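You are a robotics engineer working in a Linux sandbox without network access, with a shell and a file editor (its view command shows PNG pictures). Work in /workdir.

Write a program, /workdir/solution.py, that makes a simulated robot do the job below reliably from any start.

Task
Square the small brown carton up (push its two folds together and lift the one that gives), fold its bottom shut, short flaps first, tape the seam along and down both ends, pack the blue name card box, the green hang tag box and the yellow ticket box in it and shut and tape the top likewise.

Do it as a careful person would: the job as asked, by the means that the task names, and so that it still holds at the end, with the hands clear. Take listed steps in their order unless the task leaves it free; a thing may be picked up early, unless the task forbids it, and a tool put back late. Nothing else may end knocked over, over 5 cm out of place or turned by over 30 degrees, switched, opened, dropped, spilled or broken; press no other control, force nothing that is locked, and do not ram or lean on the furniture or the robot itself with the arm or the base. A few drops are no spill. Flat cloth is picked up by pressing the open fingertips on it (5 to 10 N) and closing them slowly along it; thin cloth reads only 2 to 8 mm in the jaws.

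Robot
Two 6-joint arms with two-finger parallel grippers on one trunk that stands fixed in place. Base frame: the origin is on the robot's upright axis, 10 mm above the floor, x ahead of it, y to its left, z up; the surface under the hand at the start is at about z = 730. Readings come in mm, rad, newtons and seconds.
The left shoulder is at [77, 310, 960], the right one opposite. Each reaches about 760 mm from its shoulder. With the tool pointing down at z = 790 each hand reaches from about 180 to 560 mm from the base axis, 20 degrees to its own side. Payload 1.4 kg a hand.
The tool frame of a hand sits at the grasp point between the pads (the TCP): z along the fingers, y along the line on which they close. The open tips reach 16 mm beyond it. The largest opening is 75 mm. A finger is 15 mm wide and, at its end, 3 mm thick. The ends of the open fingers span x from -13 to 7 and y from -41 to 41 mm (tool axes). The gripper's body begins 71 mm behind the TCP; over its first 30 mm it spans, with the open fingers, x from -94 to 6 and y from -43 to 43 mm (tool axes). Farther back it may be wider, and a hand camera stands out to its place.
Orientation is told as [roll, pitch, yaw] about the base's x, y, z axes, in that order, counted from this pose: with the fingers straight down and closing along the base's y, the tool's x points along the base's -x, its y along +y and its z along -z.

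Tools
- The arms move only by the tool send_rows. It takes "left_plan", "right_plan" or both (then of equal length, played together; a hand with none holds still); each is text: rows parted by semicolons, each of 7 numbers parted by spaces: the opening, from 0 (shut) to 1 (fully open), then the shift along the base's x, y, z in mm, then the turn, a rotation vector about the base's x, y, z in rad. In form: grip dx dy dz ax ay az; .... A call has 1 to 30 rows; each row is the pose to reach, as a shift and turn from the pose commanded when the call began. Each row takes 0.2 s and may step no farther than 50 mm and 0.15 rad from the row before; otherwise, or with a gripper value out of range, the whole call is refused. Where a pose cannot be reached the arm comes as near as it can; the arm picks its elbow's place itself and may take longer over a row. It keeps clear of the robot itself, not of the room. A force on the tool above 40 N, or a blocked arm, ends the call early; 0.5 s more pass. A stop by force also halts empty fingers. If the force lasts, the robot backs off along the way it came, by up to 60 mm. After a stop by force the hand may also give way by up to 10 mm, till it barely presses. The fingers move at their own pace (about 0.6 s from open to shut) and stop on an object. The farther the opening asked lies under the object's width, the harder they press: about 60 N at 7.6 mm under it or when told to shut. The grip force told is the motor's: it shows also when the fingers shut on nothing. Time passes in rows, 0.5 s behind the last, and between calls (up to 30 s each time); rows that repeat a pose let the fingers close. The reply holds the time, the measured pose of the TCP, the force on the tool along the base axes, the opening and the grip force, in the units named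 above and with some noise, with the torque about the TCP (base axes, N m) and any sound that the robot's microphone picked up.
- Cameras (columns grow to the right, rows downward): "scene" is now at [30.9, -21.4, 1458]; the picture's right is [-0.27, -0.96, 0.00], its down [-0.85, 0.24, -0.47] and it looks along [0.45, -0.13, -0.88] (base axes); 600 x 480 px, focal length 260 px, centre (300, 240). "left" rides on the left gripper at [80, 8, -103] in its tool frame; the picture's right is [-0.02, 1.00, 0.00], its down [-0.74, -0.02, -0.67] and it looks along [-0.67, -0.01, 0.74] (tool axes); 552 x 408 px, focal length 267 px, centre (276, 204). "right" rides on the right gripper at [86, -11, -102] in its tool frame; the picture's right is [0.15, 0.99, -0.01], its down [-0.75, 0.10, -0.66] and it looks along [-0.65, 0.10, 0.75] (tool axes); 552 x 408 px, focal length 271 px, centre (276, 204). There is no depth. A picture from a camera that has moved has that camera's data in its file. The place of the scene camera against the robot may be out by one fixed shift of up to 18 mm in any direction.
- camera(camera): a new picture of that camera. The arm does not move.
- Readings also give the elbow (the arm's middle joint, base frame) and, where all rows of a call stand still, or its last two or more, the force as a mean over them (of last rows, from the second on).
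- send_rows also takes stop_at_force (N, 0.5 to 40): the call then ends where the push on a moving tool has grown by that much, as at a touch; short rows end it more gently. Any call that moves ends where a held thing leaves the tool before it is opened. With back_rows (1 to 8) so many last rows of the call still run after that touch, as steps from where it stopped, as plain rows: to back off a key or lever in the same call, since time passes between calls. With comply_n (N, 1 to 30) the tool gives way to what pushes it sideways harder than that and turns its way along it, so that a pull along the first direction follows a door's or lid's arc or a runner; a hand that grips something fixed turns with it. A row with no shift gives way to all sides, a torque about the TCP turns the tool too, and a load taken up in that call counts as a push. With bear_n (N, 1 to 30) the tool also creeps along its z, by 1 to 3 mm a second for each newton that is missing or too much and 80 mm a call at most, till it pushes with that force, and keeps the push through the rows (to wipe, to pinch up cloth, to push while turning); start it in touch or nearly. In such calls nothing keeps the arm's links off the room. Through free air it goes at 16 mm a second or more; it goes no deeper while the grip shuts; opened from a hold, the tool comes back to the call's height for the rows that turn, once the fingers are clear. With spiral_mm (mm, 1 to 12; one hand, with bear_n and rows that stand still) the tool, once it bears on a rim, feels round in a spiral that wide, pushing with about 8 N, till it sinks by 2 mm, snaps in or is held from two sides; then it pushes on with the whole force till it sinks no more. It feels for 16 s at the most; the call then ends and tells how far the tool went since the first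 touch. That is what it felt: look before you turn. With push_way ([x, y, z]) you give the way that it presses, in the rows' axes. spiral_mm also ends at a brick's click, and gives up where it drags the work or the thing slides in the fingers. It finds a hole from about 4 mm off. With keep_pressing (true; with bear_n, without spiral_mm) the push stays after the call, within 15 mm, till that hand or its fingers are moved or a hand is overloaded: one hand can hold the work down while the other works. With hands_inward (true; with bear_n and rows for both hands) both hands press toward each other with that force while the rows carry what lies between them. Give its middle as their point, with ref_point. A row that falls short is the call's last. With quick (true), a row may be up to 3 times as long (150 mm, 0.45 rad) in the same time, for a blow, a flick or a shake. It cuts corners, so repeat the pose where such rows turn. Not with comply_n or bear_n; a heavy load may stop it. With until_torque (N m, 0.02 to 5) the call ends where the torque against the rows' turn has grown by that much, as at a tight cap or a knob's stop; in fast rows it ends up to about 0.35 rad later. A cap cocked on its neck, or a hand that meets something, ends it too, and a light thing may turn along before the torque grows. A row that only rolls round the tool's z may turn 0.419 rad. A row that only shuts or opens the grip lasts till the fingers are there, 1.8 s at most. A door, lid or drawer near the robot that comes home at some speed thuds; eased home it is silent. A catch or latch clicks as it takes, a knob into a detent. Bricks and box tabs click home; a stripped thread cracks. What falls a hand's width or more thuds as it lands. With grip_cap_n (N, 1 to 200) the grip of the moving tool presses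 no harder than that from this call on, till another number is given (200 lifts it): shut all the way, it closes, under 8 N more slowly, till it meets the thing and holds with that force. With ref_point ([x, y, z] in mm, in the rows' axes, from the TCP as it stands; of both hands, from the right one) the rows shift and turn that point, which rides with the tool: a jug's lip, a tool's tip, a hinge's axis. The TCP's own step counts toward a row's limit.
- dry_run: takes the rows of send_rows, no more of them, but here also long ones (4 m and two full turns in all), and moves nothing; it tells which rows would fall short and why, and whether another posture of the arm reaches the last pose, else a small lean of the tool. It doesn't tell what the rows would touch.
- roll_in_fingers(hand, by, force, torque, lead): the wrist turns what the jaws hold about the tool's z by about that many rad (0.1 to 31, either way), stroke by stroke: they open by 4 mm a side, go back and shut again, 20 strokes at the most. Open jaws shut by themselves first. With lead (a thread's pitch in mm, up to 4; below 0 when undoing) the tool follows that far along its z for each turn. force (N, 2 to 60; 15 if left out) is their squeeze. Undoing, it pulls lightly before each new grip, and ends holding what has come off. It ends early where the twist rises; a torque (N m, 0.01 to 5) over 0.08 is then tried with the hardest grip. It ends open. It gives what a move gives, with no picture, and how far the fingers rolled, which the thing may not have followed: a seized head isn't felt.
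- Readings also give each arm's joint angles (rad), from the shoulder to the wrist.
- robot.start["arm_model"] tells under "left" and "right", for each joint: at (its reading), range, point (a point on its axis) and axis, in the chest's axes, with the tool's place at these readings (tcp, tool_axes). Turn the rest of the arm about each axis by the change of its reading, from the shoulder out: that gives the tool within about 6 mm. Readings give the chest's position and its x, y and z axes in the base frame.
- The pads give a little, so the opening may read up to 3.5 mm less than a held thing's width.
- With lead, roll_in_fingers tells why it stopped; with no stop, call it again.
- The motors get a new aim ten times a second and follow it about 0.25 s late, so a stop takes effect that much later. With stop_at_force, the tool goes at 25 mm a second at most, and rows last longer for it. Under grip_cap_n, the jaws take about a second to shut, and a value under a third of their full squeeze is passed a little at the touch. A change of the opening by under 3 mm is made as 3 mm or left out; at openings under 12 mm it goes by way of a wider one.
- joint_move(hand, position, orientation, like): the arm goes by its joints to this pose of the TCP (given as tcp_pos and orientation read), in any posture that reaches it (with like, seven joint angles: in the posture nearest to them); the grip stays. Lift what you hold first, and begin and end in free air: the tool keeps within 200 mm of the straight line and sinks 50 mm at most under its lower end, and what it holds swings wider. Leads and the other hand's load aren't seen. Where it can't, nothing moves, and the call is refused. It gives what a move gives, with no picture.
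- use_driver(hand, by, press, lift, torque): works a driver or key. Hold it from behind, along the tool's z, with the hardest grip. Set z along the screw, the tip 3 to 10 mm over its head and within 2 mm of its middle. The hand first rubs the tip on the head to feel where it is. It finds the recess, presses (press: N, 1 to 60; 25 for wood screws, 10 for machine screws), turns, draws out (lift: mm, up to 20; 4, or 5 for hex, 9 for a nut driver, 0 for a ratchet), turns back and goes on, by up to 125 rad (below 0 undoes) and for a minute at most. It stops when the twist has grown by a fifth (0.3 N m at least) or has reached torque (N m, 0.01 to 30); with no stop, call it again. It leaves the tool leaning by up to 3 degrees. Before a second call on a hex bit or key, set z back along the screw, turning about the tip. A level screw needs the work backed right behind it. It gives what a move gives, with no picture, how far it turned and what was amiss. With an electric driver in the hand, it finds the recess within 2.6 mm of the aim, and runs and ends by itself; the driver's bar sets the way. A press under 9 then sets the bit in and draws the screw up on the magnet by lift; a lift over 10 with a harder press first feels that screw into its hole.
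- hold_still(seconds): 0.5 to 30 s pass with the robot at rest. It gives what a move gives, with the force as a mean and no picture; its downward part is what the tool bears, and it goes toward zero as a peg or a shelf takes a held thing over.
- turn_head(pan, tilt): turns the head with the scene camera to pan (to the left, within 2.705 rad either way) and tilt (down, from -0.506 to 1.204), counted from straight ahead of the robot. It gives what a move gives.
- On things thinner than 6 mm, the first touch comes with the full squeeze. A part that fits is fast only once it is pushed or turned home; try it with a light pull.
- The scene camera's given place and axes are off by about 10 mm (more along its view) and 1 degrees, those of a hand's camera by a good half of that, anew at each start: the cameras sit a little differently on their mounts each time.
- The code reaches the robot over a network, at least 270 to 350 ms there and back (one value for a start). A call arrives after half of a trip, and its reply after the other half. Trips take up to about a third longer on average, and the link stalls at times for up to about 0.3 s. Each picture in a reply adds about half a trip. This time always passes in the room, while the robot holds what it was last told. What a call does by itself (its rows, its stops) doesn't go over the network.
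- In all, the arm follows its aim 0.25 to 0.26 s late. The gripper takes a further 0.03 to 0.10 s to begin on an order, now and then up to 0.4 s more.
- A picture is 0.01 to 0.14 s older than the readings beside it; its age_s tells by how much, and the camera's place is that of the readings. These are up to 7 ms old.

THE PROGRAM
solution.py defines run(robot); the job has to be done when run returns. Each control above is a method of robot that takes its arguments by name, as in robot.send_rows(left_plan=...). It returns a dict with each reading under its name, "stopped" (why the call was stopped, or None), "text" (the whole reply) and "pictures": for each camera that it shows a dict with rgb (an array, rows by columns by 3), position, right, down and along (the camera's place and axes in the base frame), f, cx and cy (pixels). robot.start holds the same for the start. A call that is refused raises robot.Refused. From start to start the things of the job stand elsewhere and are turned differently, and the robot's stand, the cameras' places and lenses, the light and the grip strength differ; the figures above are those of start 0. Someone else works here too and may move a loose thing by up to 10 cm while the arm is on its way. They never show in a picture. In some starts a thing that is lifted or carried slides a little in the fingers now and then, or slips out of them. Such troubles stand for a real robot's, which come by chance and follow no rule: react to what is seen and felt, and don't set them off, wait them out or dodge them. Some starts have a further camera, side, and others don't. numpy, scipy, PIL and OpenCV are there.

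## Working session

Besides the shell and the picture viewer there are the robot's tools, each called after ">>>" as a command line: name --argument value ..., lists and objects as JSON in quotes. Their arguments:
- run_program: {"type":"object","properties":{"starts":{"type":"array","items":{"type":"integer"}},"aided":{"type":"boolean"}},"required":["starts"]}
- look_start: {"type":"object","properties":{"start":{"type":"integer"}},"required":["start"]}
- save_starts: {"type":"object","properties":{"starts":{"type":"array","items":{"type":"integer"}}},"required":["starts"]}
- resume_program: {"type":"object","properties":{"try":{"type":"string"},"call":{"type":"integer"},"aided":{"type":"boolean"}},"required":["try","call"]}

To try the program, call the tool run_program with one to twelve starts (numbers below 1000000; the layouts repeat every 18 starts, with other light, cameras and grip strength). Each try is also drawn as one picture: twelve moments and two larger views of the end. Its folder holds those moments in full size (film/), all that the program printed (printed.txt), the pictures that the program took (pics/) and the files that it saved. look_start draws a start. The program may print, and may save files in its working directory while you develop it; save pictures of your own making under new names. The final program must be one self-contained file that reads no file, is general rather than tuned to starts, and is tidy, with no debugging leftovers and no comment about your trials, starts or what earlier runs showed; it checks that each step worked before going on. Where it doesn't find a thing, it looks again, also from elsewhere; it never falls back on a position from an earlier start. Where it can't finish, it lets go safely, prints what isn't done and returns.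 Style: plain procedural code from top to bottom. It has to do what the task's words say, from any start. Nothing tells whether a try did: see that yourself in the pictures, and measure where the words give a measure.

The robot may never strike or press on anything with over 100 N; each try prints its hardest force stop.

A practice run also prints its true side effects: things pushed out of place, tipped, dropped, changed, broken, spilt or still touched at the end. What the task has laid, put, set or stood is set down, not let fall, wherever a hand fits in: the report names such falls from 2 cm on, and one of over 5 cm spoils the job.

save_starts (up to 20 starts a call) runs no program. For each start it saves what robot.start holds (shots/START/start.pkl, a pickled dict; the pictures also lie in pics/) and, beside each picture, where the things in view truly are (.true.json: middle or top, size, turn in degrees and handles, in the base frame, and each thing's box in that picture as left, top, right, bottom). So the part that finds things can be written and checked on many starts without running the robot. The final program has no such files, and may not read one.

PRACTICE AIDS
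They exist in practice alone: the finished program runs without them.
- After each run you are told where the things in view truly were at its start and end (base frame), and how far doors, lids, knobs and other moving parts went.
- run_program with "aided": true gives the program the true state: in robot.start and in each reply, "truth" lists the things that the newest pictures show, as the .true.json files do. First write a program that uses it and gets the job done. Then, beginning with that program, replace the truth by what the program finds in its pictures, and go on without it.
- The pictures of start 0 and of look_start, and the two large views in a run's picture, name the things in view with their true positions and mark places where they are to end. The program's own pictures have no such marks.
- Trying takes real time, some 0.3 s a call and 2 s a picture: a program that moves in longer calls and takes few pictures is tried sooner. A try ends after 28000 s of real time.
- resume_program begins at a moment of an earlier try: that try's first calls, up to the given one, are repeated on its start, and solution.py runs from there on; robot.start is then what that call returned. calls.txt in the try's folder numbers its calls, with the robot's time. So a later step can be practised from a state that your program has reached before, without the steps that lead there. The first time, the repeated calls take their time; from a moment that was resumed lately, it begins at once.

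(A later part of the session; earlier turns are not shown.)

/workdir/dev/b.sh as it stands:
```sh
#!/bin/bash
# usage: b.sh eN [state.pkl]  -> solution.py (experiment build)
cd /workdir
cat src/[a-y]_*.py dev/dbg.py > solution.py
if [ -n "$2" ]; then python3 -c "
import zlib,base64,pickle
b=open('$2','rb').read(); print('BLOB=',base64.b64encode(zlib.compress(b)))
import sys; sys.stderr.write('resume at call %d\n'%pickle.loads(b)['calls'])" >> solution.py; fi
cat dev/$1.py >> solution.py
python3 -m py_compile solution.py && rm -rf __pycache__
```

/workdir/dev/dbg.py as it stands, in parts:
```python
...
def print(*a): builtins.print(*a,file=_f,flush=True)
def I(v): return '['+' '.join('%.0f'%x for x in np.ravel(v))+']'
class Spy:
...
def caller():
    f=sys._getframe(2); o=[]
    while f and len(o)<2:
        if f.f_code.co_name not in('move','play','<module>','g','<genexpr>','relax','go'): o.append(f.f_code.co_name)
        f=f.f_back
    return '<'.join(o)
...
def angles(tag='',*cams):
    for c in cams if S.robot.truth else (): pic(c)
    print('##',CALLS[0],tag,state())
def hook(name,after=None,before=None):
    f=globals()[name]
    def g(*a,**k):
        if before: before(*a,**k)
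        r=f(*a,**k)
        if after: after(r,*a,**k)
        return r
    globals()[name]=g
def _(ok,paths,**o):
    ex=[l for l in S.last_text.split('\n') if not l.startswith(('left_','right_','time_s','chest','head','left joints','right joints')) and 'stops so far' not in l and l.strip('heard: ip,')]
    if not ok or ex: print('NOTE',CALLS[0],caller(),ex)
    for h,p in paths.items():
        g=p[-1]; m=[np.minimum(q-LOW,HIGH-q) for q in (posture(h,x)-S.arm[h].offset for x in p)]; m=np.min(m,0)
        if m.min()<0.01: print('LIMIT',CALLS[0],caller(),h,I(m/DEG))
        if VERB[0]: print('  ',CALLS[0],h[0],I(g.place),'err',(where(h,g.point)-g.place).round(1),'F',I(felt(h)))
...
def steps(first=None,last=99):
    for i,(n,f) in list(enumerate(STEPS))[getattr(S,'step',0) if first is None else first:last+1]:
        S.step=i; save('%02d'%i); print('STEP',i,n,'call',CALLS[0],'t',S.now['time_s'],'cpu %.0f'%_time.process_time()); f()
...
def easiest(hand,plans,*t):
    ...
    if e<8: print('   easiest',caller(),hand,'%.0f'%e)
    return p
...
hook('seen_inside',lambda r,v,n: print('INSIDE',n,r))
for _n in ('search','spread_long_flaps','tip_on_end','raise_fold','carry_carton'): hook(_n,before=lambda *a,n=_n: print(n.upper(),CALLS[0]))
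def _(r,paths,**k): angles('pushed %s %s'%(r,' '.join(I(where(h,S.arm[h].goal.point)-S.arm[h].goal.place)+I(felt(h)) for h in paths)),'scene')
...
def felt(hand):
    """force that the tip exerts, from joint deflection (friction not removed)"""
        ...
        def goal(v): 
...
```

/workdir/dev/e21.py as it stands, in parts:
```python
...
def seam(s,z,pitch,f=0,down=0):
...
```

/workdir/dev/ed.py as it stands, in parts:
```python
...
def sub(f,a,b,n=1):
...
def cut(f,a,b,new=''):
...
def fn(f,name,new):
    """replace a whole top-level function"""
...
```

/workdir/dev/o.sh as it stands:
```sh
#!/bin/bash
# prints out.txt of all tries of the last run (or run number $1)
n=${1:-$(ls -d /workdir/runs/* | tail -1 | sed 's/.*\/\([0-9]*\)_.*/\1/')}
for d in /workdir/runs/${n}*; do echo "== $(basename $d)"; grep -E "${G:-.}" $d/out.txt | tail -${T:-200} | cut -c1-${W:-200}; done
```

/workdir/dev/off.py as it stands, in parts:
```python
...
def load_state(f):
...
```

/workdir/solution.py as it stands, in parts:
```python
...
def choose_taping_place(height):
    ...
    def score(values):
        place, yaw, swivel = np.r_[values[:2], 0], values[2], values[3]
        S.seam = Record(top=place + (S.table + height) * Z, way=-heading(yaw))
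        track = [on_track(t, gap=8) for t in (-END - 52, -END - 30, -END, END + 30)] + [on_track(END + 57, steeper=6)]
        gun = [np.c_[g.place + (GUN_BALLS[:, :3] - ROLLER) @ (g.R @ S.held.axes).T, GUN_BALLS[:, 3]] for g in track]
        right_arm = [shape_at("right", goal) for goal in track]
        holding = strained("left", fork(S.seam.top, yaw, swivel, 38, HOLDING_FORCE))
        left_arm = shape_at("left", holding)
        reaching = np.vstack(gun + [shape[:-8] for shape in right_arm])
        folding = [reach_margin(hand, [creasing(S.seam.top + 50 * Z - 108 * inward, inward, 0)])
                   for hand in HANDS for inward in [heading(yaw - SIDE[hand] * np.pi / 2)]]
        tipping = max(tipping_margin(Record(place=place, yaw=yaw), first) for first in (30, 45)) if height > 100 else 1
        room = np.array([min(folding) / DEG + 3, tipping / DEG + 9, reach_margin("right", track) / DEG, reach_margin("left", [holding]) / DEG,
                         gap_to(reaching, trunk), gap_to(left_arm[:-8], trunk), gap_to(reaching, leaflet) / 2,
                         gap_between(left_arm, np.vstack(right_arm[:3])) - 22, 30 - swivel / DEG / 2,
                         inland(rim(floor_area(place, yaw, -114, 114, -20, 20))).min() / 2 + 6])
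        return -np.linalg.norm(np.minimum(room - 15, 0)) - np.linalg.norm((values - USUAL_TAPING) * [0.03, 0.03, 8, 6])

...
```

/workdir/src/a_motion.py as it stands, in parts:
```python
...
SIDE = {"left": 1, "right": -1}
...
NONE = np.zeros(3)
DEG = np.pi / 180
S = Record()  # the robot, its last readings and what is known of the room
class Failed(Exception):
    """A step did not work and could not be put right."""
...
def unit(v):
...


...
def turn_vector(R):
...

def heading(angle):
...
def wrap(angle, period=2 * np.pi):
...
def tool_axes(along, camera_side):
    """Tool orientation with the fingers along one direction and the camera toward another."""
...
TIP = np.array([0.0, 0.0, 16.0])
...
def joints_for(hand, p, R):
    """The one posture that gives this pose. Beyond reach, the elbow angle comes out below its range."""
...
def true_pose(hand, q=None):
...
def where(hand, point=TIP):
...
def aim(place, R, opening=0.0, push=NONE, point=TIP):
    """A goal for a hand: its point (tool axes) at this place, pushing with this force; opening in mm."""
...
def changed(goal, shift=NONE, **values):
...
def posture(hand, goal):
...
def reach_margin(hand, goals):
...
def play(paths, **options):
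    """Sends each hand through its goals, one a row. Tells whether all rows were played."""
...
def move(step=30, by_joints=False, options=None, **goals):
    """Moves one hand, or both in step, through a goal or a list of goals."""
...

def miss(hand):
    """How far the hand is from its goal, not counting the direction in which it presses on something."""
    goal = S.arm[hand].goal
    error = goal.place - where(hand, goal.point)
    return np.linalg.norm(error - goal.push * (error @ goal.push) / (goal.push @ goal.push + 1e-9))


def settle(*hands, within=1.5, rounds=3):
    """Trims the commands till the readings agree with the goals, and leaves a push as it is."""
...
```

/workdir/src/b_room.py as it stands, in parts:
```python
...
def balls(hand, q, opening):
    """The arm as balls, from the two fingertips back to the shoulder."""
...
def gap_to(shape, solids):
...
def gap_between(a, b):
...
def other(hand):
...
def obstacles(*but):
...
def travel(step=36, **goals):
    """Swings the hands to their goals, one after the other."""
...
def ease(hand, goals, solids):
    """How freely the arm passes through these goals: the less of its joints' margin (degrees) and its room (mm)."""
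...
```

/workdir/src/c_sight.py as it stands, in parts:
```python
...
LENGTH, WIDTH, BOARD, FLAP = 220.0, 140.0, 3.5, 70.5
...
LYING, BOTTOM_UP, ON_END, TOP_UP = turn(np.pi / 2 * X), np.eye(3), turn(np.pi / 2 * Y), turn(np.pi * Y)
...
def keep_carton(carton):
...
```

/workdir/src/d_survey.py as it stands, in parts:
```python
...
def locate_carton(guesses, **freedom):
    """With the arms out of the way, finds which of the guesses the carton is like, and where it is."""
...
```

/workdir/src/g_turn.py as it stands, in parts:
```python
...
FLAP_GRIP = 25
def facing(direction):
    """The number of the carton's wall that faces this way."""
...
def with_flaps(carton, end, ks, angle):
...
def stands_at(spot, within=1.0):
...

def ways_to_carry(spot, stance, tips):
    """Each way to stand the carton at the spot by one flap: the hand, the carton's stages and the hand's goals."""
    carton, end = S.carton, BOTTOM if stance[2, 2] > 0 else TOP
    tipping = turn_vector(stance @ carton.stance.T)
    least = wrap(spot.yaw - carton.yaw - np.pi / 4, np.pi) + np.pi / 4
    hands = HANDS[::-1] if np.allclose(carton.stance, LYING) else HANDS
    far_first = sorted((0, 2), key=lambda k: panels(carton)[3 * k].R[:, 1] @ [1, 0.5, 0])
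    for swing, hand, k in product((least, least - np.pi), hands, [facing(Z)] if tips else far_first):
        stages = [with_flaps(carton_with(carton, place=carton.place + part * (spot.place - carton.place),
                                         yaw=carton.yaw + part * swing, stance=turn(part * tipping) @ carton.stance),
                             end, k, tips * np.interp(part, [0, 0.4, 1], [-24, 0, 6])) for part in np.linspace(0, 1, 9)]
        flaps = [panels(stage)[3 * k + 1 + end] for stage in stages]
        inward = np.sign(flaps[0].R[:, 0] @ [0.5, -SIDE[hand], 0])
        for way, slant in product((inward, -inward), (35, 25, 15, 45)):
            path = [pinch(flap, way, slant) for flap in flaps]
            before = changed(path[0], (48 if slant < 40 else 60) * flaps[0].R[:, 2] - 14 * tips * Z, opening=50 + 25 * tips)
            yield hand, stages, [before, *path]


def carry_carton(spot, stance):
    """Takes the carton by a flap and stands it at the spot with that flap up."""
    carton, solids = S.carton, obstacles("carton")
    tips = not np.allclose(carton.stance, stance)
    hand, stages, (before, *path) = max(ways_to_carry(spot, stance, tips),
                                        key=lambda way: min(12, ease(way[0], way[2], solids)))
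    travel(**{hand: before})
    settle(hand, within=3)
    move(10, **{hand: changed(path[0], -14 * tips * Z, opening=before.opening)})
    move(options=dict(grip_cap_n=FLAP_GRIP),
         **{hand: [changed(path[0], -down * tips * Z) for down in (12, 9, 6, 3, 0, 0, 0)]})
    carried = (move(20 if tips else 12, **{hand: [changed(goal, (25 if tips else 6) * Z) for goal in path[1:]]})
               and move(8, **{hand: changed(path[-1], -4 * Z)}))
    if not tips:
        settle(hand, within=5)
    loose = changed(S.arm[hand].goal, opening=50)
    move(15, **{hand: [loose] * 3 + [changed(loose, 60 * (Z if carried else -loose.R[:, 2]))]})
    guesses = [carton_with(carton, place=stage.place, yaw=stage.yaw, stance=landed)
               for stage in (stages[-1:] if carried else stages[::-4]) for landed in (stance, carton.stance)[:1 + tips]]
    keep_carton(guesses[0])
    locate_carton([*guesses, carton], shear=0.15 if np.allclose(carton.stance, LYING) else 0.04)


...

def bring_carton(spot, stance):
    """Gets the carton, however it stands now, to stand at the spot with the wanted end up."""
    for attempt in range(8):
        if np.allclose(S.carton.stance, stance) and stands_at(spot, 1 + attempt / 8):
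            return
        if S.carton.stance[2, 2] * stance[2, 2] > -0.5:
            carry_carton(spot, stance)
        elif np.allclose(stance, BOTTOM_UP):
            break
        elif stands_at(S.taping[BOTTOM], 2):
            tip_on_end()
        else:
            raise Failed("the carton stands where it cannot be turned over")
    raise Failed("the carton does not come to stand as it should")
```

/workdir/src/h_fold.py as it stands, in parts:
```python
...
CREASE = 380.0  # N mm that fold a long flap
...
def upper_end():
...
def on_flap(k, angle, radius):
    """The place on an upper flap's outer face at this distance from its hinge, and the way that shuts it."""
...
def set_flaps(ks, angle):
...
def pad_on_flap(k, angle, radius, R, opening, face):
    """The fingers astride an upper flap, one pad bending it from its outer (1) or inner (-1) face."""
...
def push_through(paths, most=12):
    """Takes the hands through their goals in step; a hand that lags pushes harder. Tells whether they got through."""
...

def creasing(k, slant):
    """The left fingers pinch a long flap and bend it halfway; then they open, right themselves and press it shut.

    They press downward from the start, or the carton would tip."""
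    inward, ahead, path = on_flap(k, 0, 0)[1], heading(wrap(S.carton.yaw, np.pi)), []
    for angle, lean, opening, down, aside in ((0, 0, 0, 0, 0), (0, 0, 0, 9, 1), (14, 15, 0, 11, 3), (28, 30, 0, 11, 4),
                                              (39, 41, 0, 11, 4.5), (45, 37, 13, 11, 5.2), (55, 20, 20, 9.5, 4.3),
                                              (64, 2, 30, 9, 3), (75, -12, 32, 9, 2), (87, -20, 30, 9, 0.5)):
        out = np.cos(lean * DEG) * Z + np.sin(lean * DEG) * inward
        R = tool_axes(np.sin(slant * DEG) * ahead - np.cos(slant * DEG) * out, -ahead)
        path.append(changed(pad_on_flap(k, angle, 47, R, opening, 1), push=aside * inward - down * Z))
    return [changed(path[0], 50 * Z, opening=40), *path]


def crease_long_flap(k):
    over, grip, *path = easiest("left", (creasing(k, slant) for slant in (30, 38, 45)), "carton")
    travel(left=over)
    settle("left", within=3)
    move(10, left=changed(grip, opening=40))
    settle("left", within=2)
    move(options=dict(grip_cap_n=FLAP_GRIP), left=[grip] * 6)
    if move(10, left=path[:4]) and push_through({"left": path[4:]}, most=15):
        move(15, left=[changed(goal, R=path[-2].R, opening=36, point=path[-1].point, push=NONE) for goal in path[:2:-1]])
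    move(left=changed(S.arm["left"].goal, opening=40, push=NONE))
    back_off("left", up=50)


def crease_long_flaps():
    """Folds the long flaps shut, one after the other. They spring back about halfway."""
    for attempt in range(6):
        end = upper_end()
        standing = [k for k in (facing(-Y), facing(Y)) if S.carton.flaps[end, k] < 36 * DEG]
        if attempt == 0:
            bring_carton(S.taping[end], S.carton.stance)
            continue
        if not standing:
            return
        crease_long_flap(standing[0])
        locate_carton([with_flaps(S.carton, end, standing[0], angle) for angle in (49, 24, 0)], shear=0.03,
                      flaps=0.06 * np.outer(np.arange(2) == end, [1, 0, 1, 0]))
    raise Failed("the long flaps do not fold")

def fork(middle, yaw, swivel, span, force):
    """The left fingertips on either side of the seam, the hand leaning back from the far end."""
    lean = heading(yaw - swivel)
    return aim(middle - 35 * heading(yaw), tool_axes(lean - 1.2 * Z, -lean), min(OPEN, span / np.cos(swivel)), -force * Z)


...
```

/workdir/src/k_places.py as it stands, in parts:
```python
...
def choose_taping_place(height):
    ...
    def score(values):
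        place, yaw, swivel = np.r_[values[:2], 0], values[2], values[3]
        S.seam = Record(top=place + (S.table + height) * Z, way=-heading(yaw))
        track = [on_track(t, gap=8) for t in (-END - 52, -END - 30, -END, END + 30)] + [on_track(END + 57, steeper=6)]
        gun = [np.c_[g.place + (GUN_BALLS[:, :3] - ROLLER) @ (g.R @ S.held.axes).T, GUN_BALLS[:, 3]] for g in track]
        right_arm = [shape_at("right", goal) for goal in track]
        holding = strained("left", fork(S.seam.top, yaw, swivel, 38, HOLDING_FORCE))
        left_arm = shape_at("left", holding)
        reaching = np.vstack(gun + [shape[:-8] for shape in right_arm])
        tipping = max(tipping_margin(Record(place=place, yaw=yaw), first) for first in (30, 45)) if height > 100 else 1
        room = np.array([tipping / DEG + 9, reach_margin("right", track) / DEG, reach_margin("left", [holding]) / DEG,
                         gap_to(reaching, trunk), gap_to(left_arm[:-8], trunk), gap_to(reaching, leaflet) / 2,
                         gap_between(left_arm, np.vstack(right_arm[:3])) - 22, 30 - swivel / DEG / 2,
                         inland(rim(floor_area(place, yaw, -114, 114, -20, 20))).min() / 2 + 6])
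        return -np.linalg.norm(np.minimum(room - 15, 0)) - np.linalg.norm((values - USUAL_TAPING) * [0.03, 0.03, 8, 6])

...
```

```bash
cd /workdir && cat > /tmp/e.py <<'EOF'
exec(open('/workdir/dev/ed.py').read())
cut('h','def creasing(','def fork(','''def creasing(k, slant):
    """The left fingers pinch a long flap, bend it as far as the opposite one lets them, open a little and press it on.

    They bear down on the carton from the start, or it would tip."""
    inward, ahead, path = on_flap(k, 0, 0)[1], heading(wrap(S.carton.yaw, np.pi)), []
    far, force = (64, 17) if is_creased(2 - k) else (49, 14)
    for angle, radius, lean, opening, down, aside in (
            (0, 97, 0, 40, 0, 0), (0, 47, 0, 0, 0, 0), (0, 47, 0, 0, 9, 1), (16, 47, 17, 0, 12, 3), (32, 47, 34, 0, 14, 3.5),
            (far - 2, 47, far, 0, force, 3.5), (far + 10, 47, far - 3, 13, force - 1, 3), (84, 47, far - 20, 24, force - 3, 1),
            (54, 47, 40, 15, 0, 0), (48, 82, 35, 15, 0, 0), (30, 125, 20, 15, 0, 0)):
        out = np.cos(lean * DEG) * Z + np.sin(lean * DEG) * inward
        R = tool_axes(np.sin(slant * DEG) * ahead - np.cos(slant * DEG) * out, -ahead)
        path.append(changed(pad_on_flap(k, angle, radius, R, opening, 1), push=aside * inward - down * Z))
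    return path


def is_creased(k):
    return S.carton.flaps[upper_end(), k] > 36 * DEG


def crease_long_flap(k):
    over, grip, *path = easiest("left", (creasing(k, slant) for slant in (30, 38, 45)), "carton")
    travel(left=over)
    settle("left", within=3)
    move(10, left=changed(grip, opening=over.opening))
    move(options=dict(grip_cap_n=FLAP_GRIP), left=[grip] * 6)
    move(10, left=path[:4])
    shift = (where("left") - path[3].place) * [1, 1, 0]
    move(6, left=[changed(goal, shift) for goal in path[4:6]])
    move(10, left=[changed(goal, shift) for goal in path[6:]])
    locate_carton([with_flaps(S.carton, upper_end(), k, angle) for angle in (48, 24, 0)], shear=0.03,
                  flaps=0.06 * np.outer(np.arange(2) == upper_end(), [1, 0, 1, 0]))


def crease_long_flaps():
    """Folds the long flaps shut, one after the other. They spring back about halfway."""
    bring_carton(S.taping[upper_end()], S.carton.stance)
    for attempt in range(6):
        standing = [k for k in (facing(-Y), facing(Y)) if not is_creased(k)]
        if not standing:
            return
        crease_long_flap(standing[0])
    raise Failed("the long flaps do not fold")


''')
EOF
python3 /tmp/e.py && cat > dev/e38.py <<'EOF'
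def main(robot):
    def _(r,paths,**k):
        h='left'; g=S.arm[h].goal
        if caller().startswith('crease_long_flap<') and g.opening<40: angles(I(where(h,g.point)-g.place)+I(turn_vector(true_pose(h)[1]@g.R.T)/DEG)+I(felt(h))+' w%.1f'%S.now['left_width'],'scene')
    hook('play',_); steps(S.step,S.step)
EOF
dev/b.sh e38 runs/068_start39/state_06.pkl
```

```text
resume at call 148
```

>>> resume_program --try "068_start39" --call 148 --aided true

```text
start 39: the program ran to its end; ended at 631 s after 99 calls; force stops 1, the hardest at 56 N; side effects: none; picture: runs/074_start39/film.png
truly, at the start (base frame, mm): small brown carton middle [438.0, -60.0, 740.0], turned 18.0 degrees; blue name card box middle [524.0, 152.0, 756.0], turned 93.0 degrees; small brown carton inside top [450.0, -98.0, 812.0], turned 18.0 degrees; green hang tag box middle [353.0, 124.0, 756.0], turned 104.0 degrees; yellow ticket box middle [678.0, 163.0, 756.0], turned -123.0 degrees; small brown carton left top flap middle [376.0, 1.0, 747.0], turned to 0.0 degrees (shut 90.0, open 0.0); small brown carton front top flap middle [413.0, 17.0, 740.0], turned to 0.0 degrees (shut 90.0, open 0.0); small brown carton left wall middle [400.0, -73.0, 747.0], turned to 2.0 degrees (shut 90.0, open 0.0); small brown carton back top flap middle [546.0, 60.0, 749.0], turned to 0.0 degrees (shut 90.0, open 0.0); small brown carton left bottom flap middle [424.0, -146.0, 747.0], turned to 0.0 degrees (shut 90.0, open 0.0); small brown carton front bottom flap middle [463.0, -138.0, 740.0], turned to 0.0 degrees (shut 90.0, open 0.0); small brown carton back wall middle [571.0, -17.0, 749.0], turned to 178.0 degrees (shut 90.0, open 0.0); small brown carton back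 bottom flap middle [596.0, -95.0, 749.0], turned to 0.0 degrees (shut 90.0, open 0.0)
truly, at the end (base frame, mm): small brown carton middle [516.0, 200.0, 855.0], turned -15.0 degrees; blue name card box middle [553.0, 376.0, 756.0], turned 165.0 degrees; small brown carton inside top [534.0, 269.0, 895.0], turned -15.0 degrees; green hang tag box middle [370.0, 313.0, 756.0], turned -147.0 degrees; yellow ticket box middle [678.0, 163.0, 756.0], turned -123.0 degrees; small brown carton left wall middle [429.0, 297.0, 855.0], turned to 87.3 degrees (shut 90.0, open 0.0); small brown carton left bottom flap middle [463.0, 286.0, 897.0], turned to 88.9 degrees (shut 90.0, open 0.0); small brown carton back bottom flap middle [556.0, 328.0, 935.0], turned to 15.0 degrees (shut 90.0, open 0.0); small brown carton left top flap middle [429.0, 297.0, 777.0], turned to 0.0 degrees (shut 90.0, open 0.0); small brown carton back wall middle [559.0, 337.0, 855.0], turned to 92.7 degrees (shut 90.0, open 0.0); small brown carton front bottom flap middle [521.0, 221.0, 929.0], turned to 38.5 degrees (shut 90.0, open 0.0); small brown carton back top flap middle [558.0, 334.0, 774.0], turned to 4.5 degrees (shut 90.0, open 0.0); small brown carton right bottom flap middle [611.0, 250.0, 898.0], turned to 87.6 degrees (shut 90.0, open 0.0); red tape gun middle [580.0, -467.0, 767.0], turned -24.0 degrees
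truly, parts that move: small brown carton left top flap turns from 90 (shut) to 0 (open) degrees: 0 at the start, -2.9 to 0.3 on the way, 0 at the end; small brown carton front top flap turns from 90 (shut) to 0 (open) degrees: 0 at the start, -3.9 to 5.4 on the way, 4 at the end; small brown carton left wall turns from 90 (shut) to 0 (open) degrees: 2 at the start, 2 to 91.4 on the way, 87.3 at the end; small brown carton back top flap turns from 90 (shut) to 0 (open) degrees: 0 at the start, -1.3 to 15.1 on the way, 4.5 at the end; small brown carton left bottom flap turns from 90 (shut) to 0 (open) degrees: 0 at the start, 0 to 93.6 on the way, 88.9 at the end; small brown carton front bottom flap turns from 90 (shut) to 0 (open) degrees: 0 at the start, -0.9 to 70.1 on the way, 38.5 at the end; small brown carton back wall turns from 90 (shut) to 0 (open) degrees: 178 at the start, 88.6 to 178 on the way, 92.7 at the end; small brown carton back bottom flap turns from 90 (shut) to 0 (open) degrees: 0 at the start, -1.5 to 41.1 on the way, 15 at the end
```

```bash
cd /workdir && dev/o.sh
```

```text
== 074_start39
STEP 6 folding the long bottom flaps call 148 t 387.4 cpu 0
CARRY_CARTON 148
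SEE 157 BOTTOM_UP [440 9] yaw -6 sh 86 0.49  | 
## 161 [-1 1 -4][0 0 0][0 -0 0] w2.9 lb=90 rb=89 sh=87
## 164 [-4 8 -14][2 2 1][-0 3 -11] w3.0 C[434 -54 855] y-6 t90 fb=49 ft=-4 lb=89 rb=88 sh=88
## 166 [-4 -4 2][-2 1 0][3 -1 -15] w25.2 C[433 -45 855] y-6 t90 fb=70 lb=89 sh=87
NOTE 167 crease_long_flap<crease_long_flaps ['stopped in row 5 (left hand): the held thing left the tool; the commanded pose is now the measured one']
## 168 [0 0 0][0 0 0][0 0 0] w14.0 C[436 -43 855] y-6 t90 fb=40 lb=89 rb=88 sh=87
SEE 171 BOTTOM_UP [440 26] yaw -6 sh 88 0.69 [47 88 -1 88] | C[435 -42 855] y-6 t90
## 176 [-2 3 -4][1 0 0][3 -1 -3] w2.9 C[438 -44 855] y-5 t90 fb=36 lb=89 rb=88 sh=87
## 179 [-2 -35 5][-14 2 -1][4 -1 -12] w3.2 bb=40 fb=37 lb=89 lt=-3 sh=87
## 182 [-1 8 21][-0 1 1][5 -4 -16] w24.1 bb=33 fb=47 lb=89 lt=-2 sh=88
NOTE 183 crease_long_flap<crease_long_flaps ['stopped in row 2 (left hand): the force on the tool passed its limit at 56 N (the readings are from after the stop); the commanded pose is now the measure
## 184 [0 0 0][0 0 0][0 0 0] w16.6 bb=32 fb=37 lb=89 sh=88
SEE 186 BOTTOM_UP [464 53] yaw -12 sh 87 0.59 [35 88 19 88] | C[452 -15 855] y-12 t90 bb=17 lb=88 sh=87
## 193 [1 2 -7][0 0 0][-4 4 9] w0.0 C[452 -15 855] y-12 t90 bb=17 fb=37 ft=5 lb=88 rb=88 sh=87
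## 195 [-22 9 -33][3 8 0][2 4 -12] w0.0 C[452 15 855] y-16 t90 bb=17 fb=64 lb=89 rb=88 sh=88
## 197 [-3 -13 6][-3 1 -1][3 3 -17] w23.1 C[460 37 855] y-13 t90 bb=17 fb=53 lb=89 sh=88
## 199 [2 1 -3][-1 -0 0][-1 3 -2] w15.3 C[460 50 855] y-16 t90 bb=17 bt=2 fb=37 ft=3 lb=89 rb=88 sh=87
SEE 201 BOTTOM_UP [479 119] yaw -17 sh 86 0.67 [35 88 20 88] | C[460 50 855] y-16 t90 bb=17 lb=89 sh=87
## 207 [-4 -1 -1][-0 0 -0][-2 3 6] w0.0 C[460 50 855] y-16 t90 bb=17 bt=2 fb=37 ft=3 lb=89 rb=88 sh=87
## 209 [-25 16 -42][6 9 2][2 3 -8] w0.0 C[482 99 855] y-16 t90 bb=17 fb=63 ft=4 lb=89 rb=88 sh=87
## 211 [-8 -8 -4][-1 2 -1][1 4 -13] w23.3 C[484 125 855] y-14 t90 bb=17 fb=54 lb=89 sh=87
## 213 [-5 -1 -1][-0 0 -0][-1 2 -1] w14.8 C[481 125 855] y-15 t90 bb=17 bt=2 fb=37 ft=4 lb=89 sh=87
SEE 215 BOTTOM_UP [502 196] yaw -16 sh 83 0.60 [24 88 23 88] | C[481 125 855] y-15 t90 bb=17 bt=2 fb=37 lb=89 sh=87
## 221 [-1 0 -4][0 1 0][-2 3 5] w0.0 C[481 125 855] y-15 t90 bb=17 bt=2 fb=37 ft=4 lb=89 sh=87
## 223 [-6 14 -28][5 3 1][-0 4 -8] w0.0 C[503 152 855] y-16 t91 bb=15 fb=62 ft=3 lb=89 rb=88 sh=90
## 225 [-9 -19 11][-5 3 -2][3 4 -17] w22.8 C[503 165 855] y-15 t90 bb=15 fb=70 lb=89 rb=88 sh=88
## 227 [-2 1 -4][-0 1 -0][-1 2 -1] w15.2 C[500 168 855] y-16 t90 bb=15 fb=38 ft=4 lb=89 rb=88 sh=87
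SEE 229 BOTTOM_UP [524 237] yaw -17 sh 86 0.60 [26 88 21 88] | C[500 168 855] y-16 t90 bb=15 fb=38 lb=89 rb=88 sh=87
## 236 [-2 2 -1][0 -0 0][-1 2 3] w1.0 C[500 168 855] y-16 t90 bb=15 fb=38 ft=4 lb=89 sh=87
## 238 [-15 12 -28][5 5 1][2 3 -9] w0.4 C[517 192 855] y-17 t91 bb=14 fb=62 ft=3 lb=89 rb=88 sh=91
## 240 [-11 -17 11][-4 2 -1][4 3 -18] w23.4 C[518 207 855] y-15 t91 bb=15 fb=68 lb=89 rb=88 sh=88
## 242 [-5 -0 -5][1 -0 -0][-2 2 0] w14.6 C[516 200 855] y-15 t90 bb=15 fb=38 ft=4 lb=89 rb=88 sh=87
SEE 244 BOTTOM_UP [538 269] yaw -15 sh 85 0.63 [35 88 20 88] | C[516 200 855] y-15 t90 bb=15 fb=38 lb=89 rb=88 sh=87
FAILED 244 Failed('the long flaps do not fold') crease_long_flaps:1676<steps:2166<main:2256<run:2176
## 247 crash  C[516 200 855] y-15 t90 bb=15 bt=4 fb=38 lb=89 rb=88 sh=87
```

```bash
cd /workdir && cat > /tmp/e.py <<'EOF'
exec(open('/workdir/dev/ed.py').read())
cut('h','def creasing(','def fork(','''def flap_angle(k):
    return S.carton.flaps[upper_end(), k] / DEG


def see_long_flaps(*pairs):
    """Finds the carton, whose left and right flap should stand at one of these pairs of angles."""
    locate_carton([with_flaps(S.carton, upper_end(), [facing(Y), facing(-Y)], np.array(pair)) for pair in pairs],
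                  shear=0.03, flaps=0.05 * np.outer(np.arange(2) == upper_end(), [1, 0, 1, 0]))


def bend_long_flap(k):
    """The left fingers pinch a long flap and bend it halfway. They bear down on the carton, or it would tip."""
    inward, ahead, start = on_flap(k, 0, 0)[1], heading(wrap(S.carton.yaw, np.pi)), flap_angle(k)
    far = 48 if flap_angle(2 - k) < 10 else 44

    def holding(slant, angle, radius=49, opening=0, down=0, aside=0):
        place, way = on_flap(k, angle, radius)
        out = np.cos(angle * DEG) * Z + np.sin(angle * DEG) * inward
        return aim(place + BOARD / 2 * way, tool_axes(np.sin(slant * DEG) * ahead - np.cos(slant * DEG) * out, -ahead),
                   opening, aside * inward - down * Z)

    stages = [(start, 100, 40), (start,), (start, 49, 0, 8, 1), *((a, 49, 0, 10, 3) for a in np.linspace(start, far, 4)[1:]),
              (30, 49, 0, 4, 1), (26,), (26, 100, 30)]
    over, grip, *path, away = easiest("left", ([holding(s, *stage) for stage in stages] for s in (30, 38, 45)), "carton")
    travel(left=over)
    settle("left", within=3)
    move(10, left=changed(grip, opening=over.opening))
    move(options=dict(grip_cap_n=FLAP_GRIP), left=[grip] * 6)
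    move(10, left=path)
    move(12, left=[changed(path[-1], opening=away.opening)] * 3 + [away])
    set_flaps([k], 26)


def pressing(place, inward, push=NONE):
    """The open fingers side by side on a long flap."""
    return aim(place, tool_axes(inward - 0.78 * Z, -Z), 60, push, TIP + 3 * X)


def press_long_flaps():
    """Both hands press the bent long flaps shut, each against the other."""
    paths = {hand: [] for hand in HANDS}
    for hand, angle in product(HANDS, (15, 26, 40, 52, 65, 78, 90)):
        k = facing(SIDE[hand] * Y)
        radius = np.interp(angle, [26, 90], [57, 49])
        place, way = on_flap(k, angle, radius)
        push = (angle > 30) * (CREASE / radius * way + 1.5 * unit(on_flap(k, angle, 0)[0] - place) * (angle < 60))
        paths[hand].append(pressing(place, on_flap(k, 0, 0)[1], push))
    travel(**{hand: changed(path[0], -25 * path[0].R[:, 2]) for hand, path in paths.items()})
    move(10, **{hand: path[0] for hand, path in paths.items()})
    settle(*HANDS, within=3)
    move(6, **{hand: path[1] for hand, path in paths.items()})
    push_through({hand: path[2:] for hand, path in paths.items()})
    move(10, **{hand: [changed(S.arm[hand].goal, push=NONE), changed(path[3], push=NONE), path[0]]
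                for hand, path in paths.items()})
    set_flaps([0, 2], 49)


def crease_long_flaps():
    """Folds the long flaps shut. They spring back about halfway."""
    bring_carton(S.taping[upper_end()], S.carton.stance)
    for attempt in range(7):
        angles = [flap_angle(facing(Y)), flap_angle(facing(-Y))]
        if min(angles) > 38:
            return
        if min(angles) > 16:
            press_long_flaps()
            see_long_flaps(*product(*((49, angle) for angle in angles)))
        else:
            left = angles[0] < angles[1] - 10
            bend_long_flap(facing(Y if left else -Y))
            see_long_flaps((26, angles[1]) if left else (angles[0], 26), angles)
    raise Failed("the long flaps do not fold")


''')
sub('k','        tipping = max(','''        folding = [reach_margin(hand, [pressing(S.seam.top + 70 * Z - 80 * inward, inward)])
                   for hand in HANDS for inward in [heading(yaw - SIDE[hand] * np.pi / 2)]]
        tipping = max(''')
sub('k','room = np.array([tipping / DEG + 9, reach_margin("right", track) / DEG, reach_margin("left", [holding]) / DEG,\n','room = np.array([min(folding) / DEG + 3, tipping / DEG + 9,\n                         reach_margin("right", track) / DEG, reach_margin("left", [holding]) / DEG,\n')
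EOF
python3 /tmp/e.py && cat > dev/e38.py <<'EOF'
def main(robot):
    def _(r,paths,**k):
        if 'push_through' in caller(): angles(' '.join(I(where(h,S.arm[h].goal.point)-S.arm[h].goal.place)+I(felt(h)) for h in paths),'scene')
    hook('play',_); steps(S.step,S.step)
EOF
dev/b.sh e38 runs/068_start39/state_06.pkl
```

```text
resume at call 148
```

>>> resume_program --try "068_start39" --call 148 --aided true

```text
start 39: the program ran to its end; ended at 589 s after 72 calls; force stops 0; side effects: none; picture: runs/075_start39/film.png
truly, at the start (base frame, mm): small brown carton middle [438.0, -60.0, 740.0], turned 18.0 degrees; blue name card box middle [524.0, 152.0, 756.0], turned 93.0 degrees; small brown carton inside top [450.0, -98.0, 812.0], turned 18.0 degrees; green hang tag box middle [353.0, 124.0, 756.0], turned 104.0 degrees; yellow ticket box middle [678.0, 163.0, 756.0], turned -123.0 degrees; small brown carton left top flap middle [376.0, 1.0, 747.0], turned to 0.0 degrees (shut 90.0, open 0.0); small brown carton front top flap middle [413.0, 17.0, 740.0], turned to 0.0 degrees (shut 90.0, open 0.0); small brown carton left wall middle [400.0, -73.0, 747.0], turned to 2.0 degrees (shut 90.0, open 0.0); small brown carton back top flap middle [546.0, 60.0, 749.0], turned to 0.0 degrees (shut 90.0, open 0.0); small brown carton left bottom flap middle [424.0, -146.0, 747.0], turned to 0.0 degrees (shut 90.0, open 0.0); small brown carton front bottom flap middle [463.0, -138.0, 740.0], turned to 0.0 degrees (shut 90.0, open 0.0); small brown carton back wall middle [571.0, -17.0, 749.0], turned to 178.0 degrees (shut 90.0, open 0.0); small brown carton back bottom flap middle [596.0, -95.0, 749.0], turned to 0.0 degrees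 (shut 90.0, open 0.0)
truly, at the end (base frame, mm): blue name card box middle [520.0, 265.0, 756.0], turned 177.0 degrees; small brown carton inside top [441.0, -13.0, 895.0], turned -5.0 degrees; green hang tag box middle [375.0, 276.0, 756.0], turned 177.0 degrees; yellow ticket box middle [678.0, 163.0, 756.0], turned -123.0 degrees; red tape gun middle [580.0, -467.0, 767.0], turned -24.0 degrees
truly, parts that move: small brown carton left top flap turns from 90 (shut) to 0 (open) degrees: 0 at the start, 0 to 0.3 on the way, 0.3 at the end; small brown carton front top flap turns from 90 (shut) to 0 (open) degrees: 0 at the start, 0 to 1.1 on the way, 1.1 at the end; small brown carton left wall turns from 90 (shut) to 0 (open) degrees: 2 at the start, 2 to 88.8 on the way, 87.7 at the end; small brown carton back top flap turns from 90 (shut) to 0 (open) degrees: 0 at the start, -1.6 to 2.9 on the way, -0.4 at the end; small brown carton left bottom flap turns from 90 (shut) to 0 (open) degrees: 0 at the start, 0 to 93.6 on the way, 89 at the end; small brown carton front bottom flap turns from 90 (shut) to 0 (open) degrees: 0 at the start, -0.8 to 90.3 on the way, 48.8 at the end; small brown carton back wall turns from 90 (shut) to 0 (open) degrees: 178 at the start, 91.2 to 178 on the way, 92.3 at the end; small brown carton back bottom flap turns from 90 (shut) to 0 (open) degrees: 0 at the start, -1.5 to 90.3 on the way, 48.7 at the end
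```

```bash
cd /workdir && dev/o.sh
```

```text
== 075_start39
STEP 6 folding the long bottom flaps call 148 t 387.4 cpu 0
CARRY_CARTON 148
NOTE 158 carry_carton<bring_carton ["left hand out of reach, approached as far as the arm can: row 1 (row 1: the arm can't take that pose from this posture; short by 0.0 mm and 0.07 rad)"]
RELAX 161 left travel<park
SEE 163 BOTTOM_UP [439 11] yaw -7 sh 84 0.57  | 
SEE 172 BOTTOM_UP [440 13] yaw -6 sh 84 0.59 [21 88 0 88] | 
SEE 180 BOTTOM_UP [441 3] yaw -5 sh 87 0.61 [27 88 15 88] | 
SEE 189 BOTTOM_UP [439 -7] yaw -5 sh 84 0.65 [26 88 14 88] | 
SEE 199 BOTTOM_UP [437 -12] yaw -5 sh 82 0.61 [23 88 18 88] | 
## 207 [-1 -1 -3][0 -5 -7] [-0 1 -2][1 5 -7] bb=40 fb=43 lb=89 rb=88 sh=88
## 209 [-1 1 -1][0 -5 -8] [-0 -2 1][1 5 -8] bb=50 fb=50 lb=89 rb=88 sh=88
## 211 [-1 -1 -0][0 -4 -7] [-1 0 -1][1 4 -8] bb=64 fb=66 lb=89 rb=89 sh=88
## 213 [-2 -1 -1][0 -2 -8] [-0 0 -1][1 2 -8] bb=80 fb=79 lb=89 sh=88
## 215 [0 -2 -1][0 -1 -8] [1 0 -1][1 1 -8] bb=90 fb=90 lb=90 sh=88
## 216 pushed True [0 -2 -1][0 -1 -8] [1 0 -1][1 1 -8] bb=90 fb=90 lb=90 sh=88
SEE 220 BOTTOM_UP [438 -15] yaw -5 sh 83 0.64 [53 88 51 88] | 
DONE call 220 t 588.1
```

```bash
cd /workdir && cat > /tmp/t.py <<'EOF'
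exec(open('dev/off.py').read())
load_state('runs/068_start39/state_06.pkl')
solids=obstacles('carton')
hand,stages,path=max(ways_to_carry(S.taping[0],BOTTOM_UP,False),key=lambda way: min(12, ease(way[0], way[2], solids)))
print(hand,S.arm[hand].offset/DEG)
for g in path: 
    q=posture(hand,g)-S.arm[hand].offset; sh=balls(hand,q,50); print(q/DEG, gap_between(sh[:-16],sh[-13:]), gap_to(sh[:-8],solids))
print([ (j['range']) for j in S.robot.start['arm_model']['left']['joints']] if 'joints' in S.robot.start['arm_model']['left'] else S.robot.start['arm_model']['left'])
EOF
python3 /tmp/t.py; sed -n 150,162p runs/075_start39/calls.txt | cut -c1-260
```

```text
left [ 0.43  0.03  0.35  2.56 -0.93  0.42]
[-36.52  11.09  90.13  55.71 -28.32  52.72] 14.53807516352093 180.96430009046298
[-36.52  11.69 100.35  44.9  -28.32  52.72] 15.352365494373743 154.93757047268585
[-39.5   10.07 103.05  37.39 -22.76  38.39] 15.458327283521427 155.28853884438448
[-42.45   9.98 103.81  32.18 -16.01  25.37] 15.310011381830066 158.69779901579918
[-45.16  11.3  102.67  29.27  -8.63  13.5 ] 15.148021482351226 151.31656661935452
[-47.44  13.83  99.74  28.55  -1.11   2.5 ] 15.09921506286426 141.8007058178227
[-49.19  17.38  95.13  29.91   6.18  -7.96] 15.188414706166526 136.22867637581055
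[-50.37  21.82  88.86  33.28  12.98 -18.17] 15.356470622778218 134.50741717620744
[-50.98  27.11  80.85  38.67  19.11 -28.38] 15.466914887627425 136.61396809084462
[-51.07  33.33  70.81  46.19  24.42 -38.78] 15.29588331393414 142.67529787291375
{'at': [-0.51574, 0.08971, 0.0, 1.76174, 1.29364, 1.5783, -0.51348], 'range': [[-2.58309, 3.01942], [-1.53589, 2.05949], [0.0, 0.0], [0.03491, 3.05433], [-1.53589, 1.53589], [0.03491, 3.10669], [-2.05949, 2.05949]], 'point': [[60.0, 300.0, -40.9], [77.4, 309.8, 0.0], [77.4, 309.8, 0.0], [98.0, 321.5, 262.9], [317.2, 445.8, 252.7], [351.4, 465.2, 178.6], [316.8, 445.9, 143.4]], 'axis': [[0.0, 0.0, -1.0], [-0.4932, 0.8699, 0.0], [0.0, 0.0, 0.0], [-0.4932, 0.8699, 0.0], [-0.4932, 0.8699, 0.0], [0.8699, 0.4932, -0.0035], [0.0067, -0.0047, 1.0]], 'slides': [False, False, False, False, False, False, False], 'tcp': [271.9, 446.4, 12.7], 'tool_axes': [[-1.0, -0.0023, 0.0067], [-0.0023, 1.0, 0.0048], [-0.0067, 0.0047, -1.0]]}
150 395.8 s send_rows
151 397.6 s send_rows
152 402.2 s send_rows
153 408.0 s send_rows
154 409.2 s send_rows
155 410.2 s send_rows
156 411.2 s send_rows
157 412.3 s send_rows
158 414.1 s send_rows
159 421.0 s send_rows
160 422.2 s send_rows
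161 423.3 s joint_move
162 424.2 s send_rows
```

```bash
cd /workdir && cat > /tmp/e.py <<'EOF'
exec(open('/workdir/dev/ed.py').read())
fn('h','see_long_flaps','')
sub('h','''    move(10, left=path)
    move(12, left=[changed(path[-1], opening=away.opening)] * 3 + [away])
    set_flaps([k], 26)
''','''    if holds_flap("left") and move(10, left=path):
        set_flaps([k], 24)
    open_fingers("left", away.opening)
    move(12, left=away)
    locate_carton([S.carton], shear=0.03)
''')
sub('h','''    set_flaps([0, 2], 49)
''','''    guesses = [with_flaps(S.carton, upper_end(), [0, 2], np.array(pair)) for pair in product((49, 24, 0), repeat=2)]
    keep_carton(guesses[0])
    locate_carton(guesses, shear=0.03)
''')
fn('h','crease_long_flaps','''def crease_long_flaps():
    """Folds the long flaps shut. They spring back about halfway."""
    for attempt in range(8):
        bring_carton(S.taping[upper_end()], S.carton.stance, 2.2 if attempt else 1)
        k = min(facing(-Y), facing(Y), key=flap_angle)
        if flap_angle(k) > 40:
            return
        if flap_angle(k) > 20:
            press_long_flaps()
        else:
            bend_long_flap(k)
    raise Failed("the long flaps do not fold")
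''')
sub('h','''    inward, ahead, start = on_flap(k, 0, 0)[1], heading(wrap(S.carton.yaw, np.pi)), flap_angle(k)
    far = 48 if flap_angle(2 - k) < 10 else 44
''','''    inward, ahead = on_flap(k, 0, 0)[1], heading(wrap(S.carton.yaw, np.pi))
''')
cut('h','    stages = [(start, 100','    over, grip','''    stages = [(0, 100, 40), (0,), (0, 49, 0, 8, 1), (16, 49, 0, 10, 2.5), (32, 49, 0, 10, 2.5), (47, 49, 0, 10, 2.5),
              (28, 49, 0, 4, 1), (24,), (24, 100, 30)]
''')
sub('g','def bring_carton(spot, stance):','def bring_carton(spot, stance, within=1.0):')
sub('g','stands_at(spot, 1 + attempt / 8)','stands_at(spot, within + attempt / 8)')
sub('g','''def ways_to_carry(''','''def holds_flap(hand):
    return 1.5 < S.now[hand + "_width"] < 6


def ways_to_carry(''')
sub('g','''end, k, tips * np.interp(part, [0, 0.4, 1], [-24, 0, 6])) for part in np.linspace(0, 1, 9)]''','''end, k, np.interp(part, [0, 0.4, 1], [-24, 0, 6]) if tips else carton.flaps[end, k] / DEG)
                  for part in np.linspace(0, 1, 9)]''')
sub('g','''    carried = (move(20 if tips''','''    carried = (holds_flap(hand)
               and move(20 if tips''')
sub('g','''    if not tips:
        settle(hand, within=5)
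    loose = changed(S.arm[hand].goal, opening=50)
    move(15, **{hand: [loose] * 3 + [changed(loose, 60 * (Z if carried else -loose.R[:, 2]))]})
''','''    loose = open_fingers(hand, 40)
    move(15, **{hand: changed(loose, -60 * loose.R[:, 2])})
''')
sub('a','def miss(hand):','''def open_fingers(hand, opening):
    goal = changed(S.arm[hand].goal, opening=opening, push=NONE)
    play({hand: [goal] * 3})
    return goal


def miss(hand):''')
sub('dev/dbg.py',"print('NOTE',CALLS[0],caller(),ex)","print('NOTE',CALLS[0],caller(),[x.replace('approached as far as the arm can','').replace('the commanded pose is now the measured one','').replace('(the readings are from after the stop)','') for x in ex],*[I(joints_for(h,*S.arm[h].command)/DEG) for h in paths if not ok])")
sub('dev/dbg.py',"'raise_fold','carry_carton')","'raise_fold','carry_carton','bend_long_flap')")
EOF
python3 /tmp/e.py && dev/b.sh full
```

```text
(no output)
```

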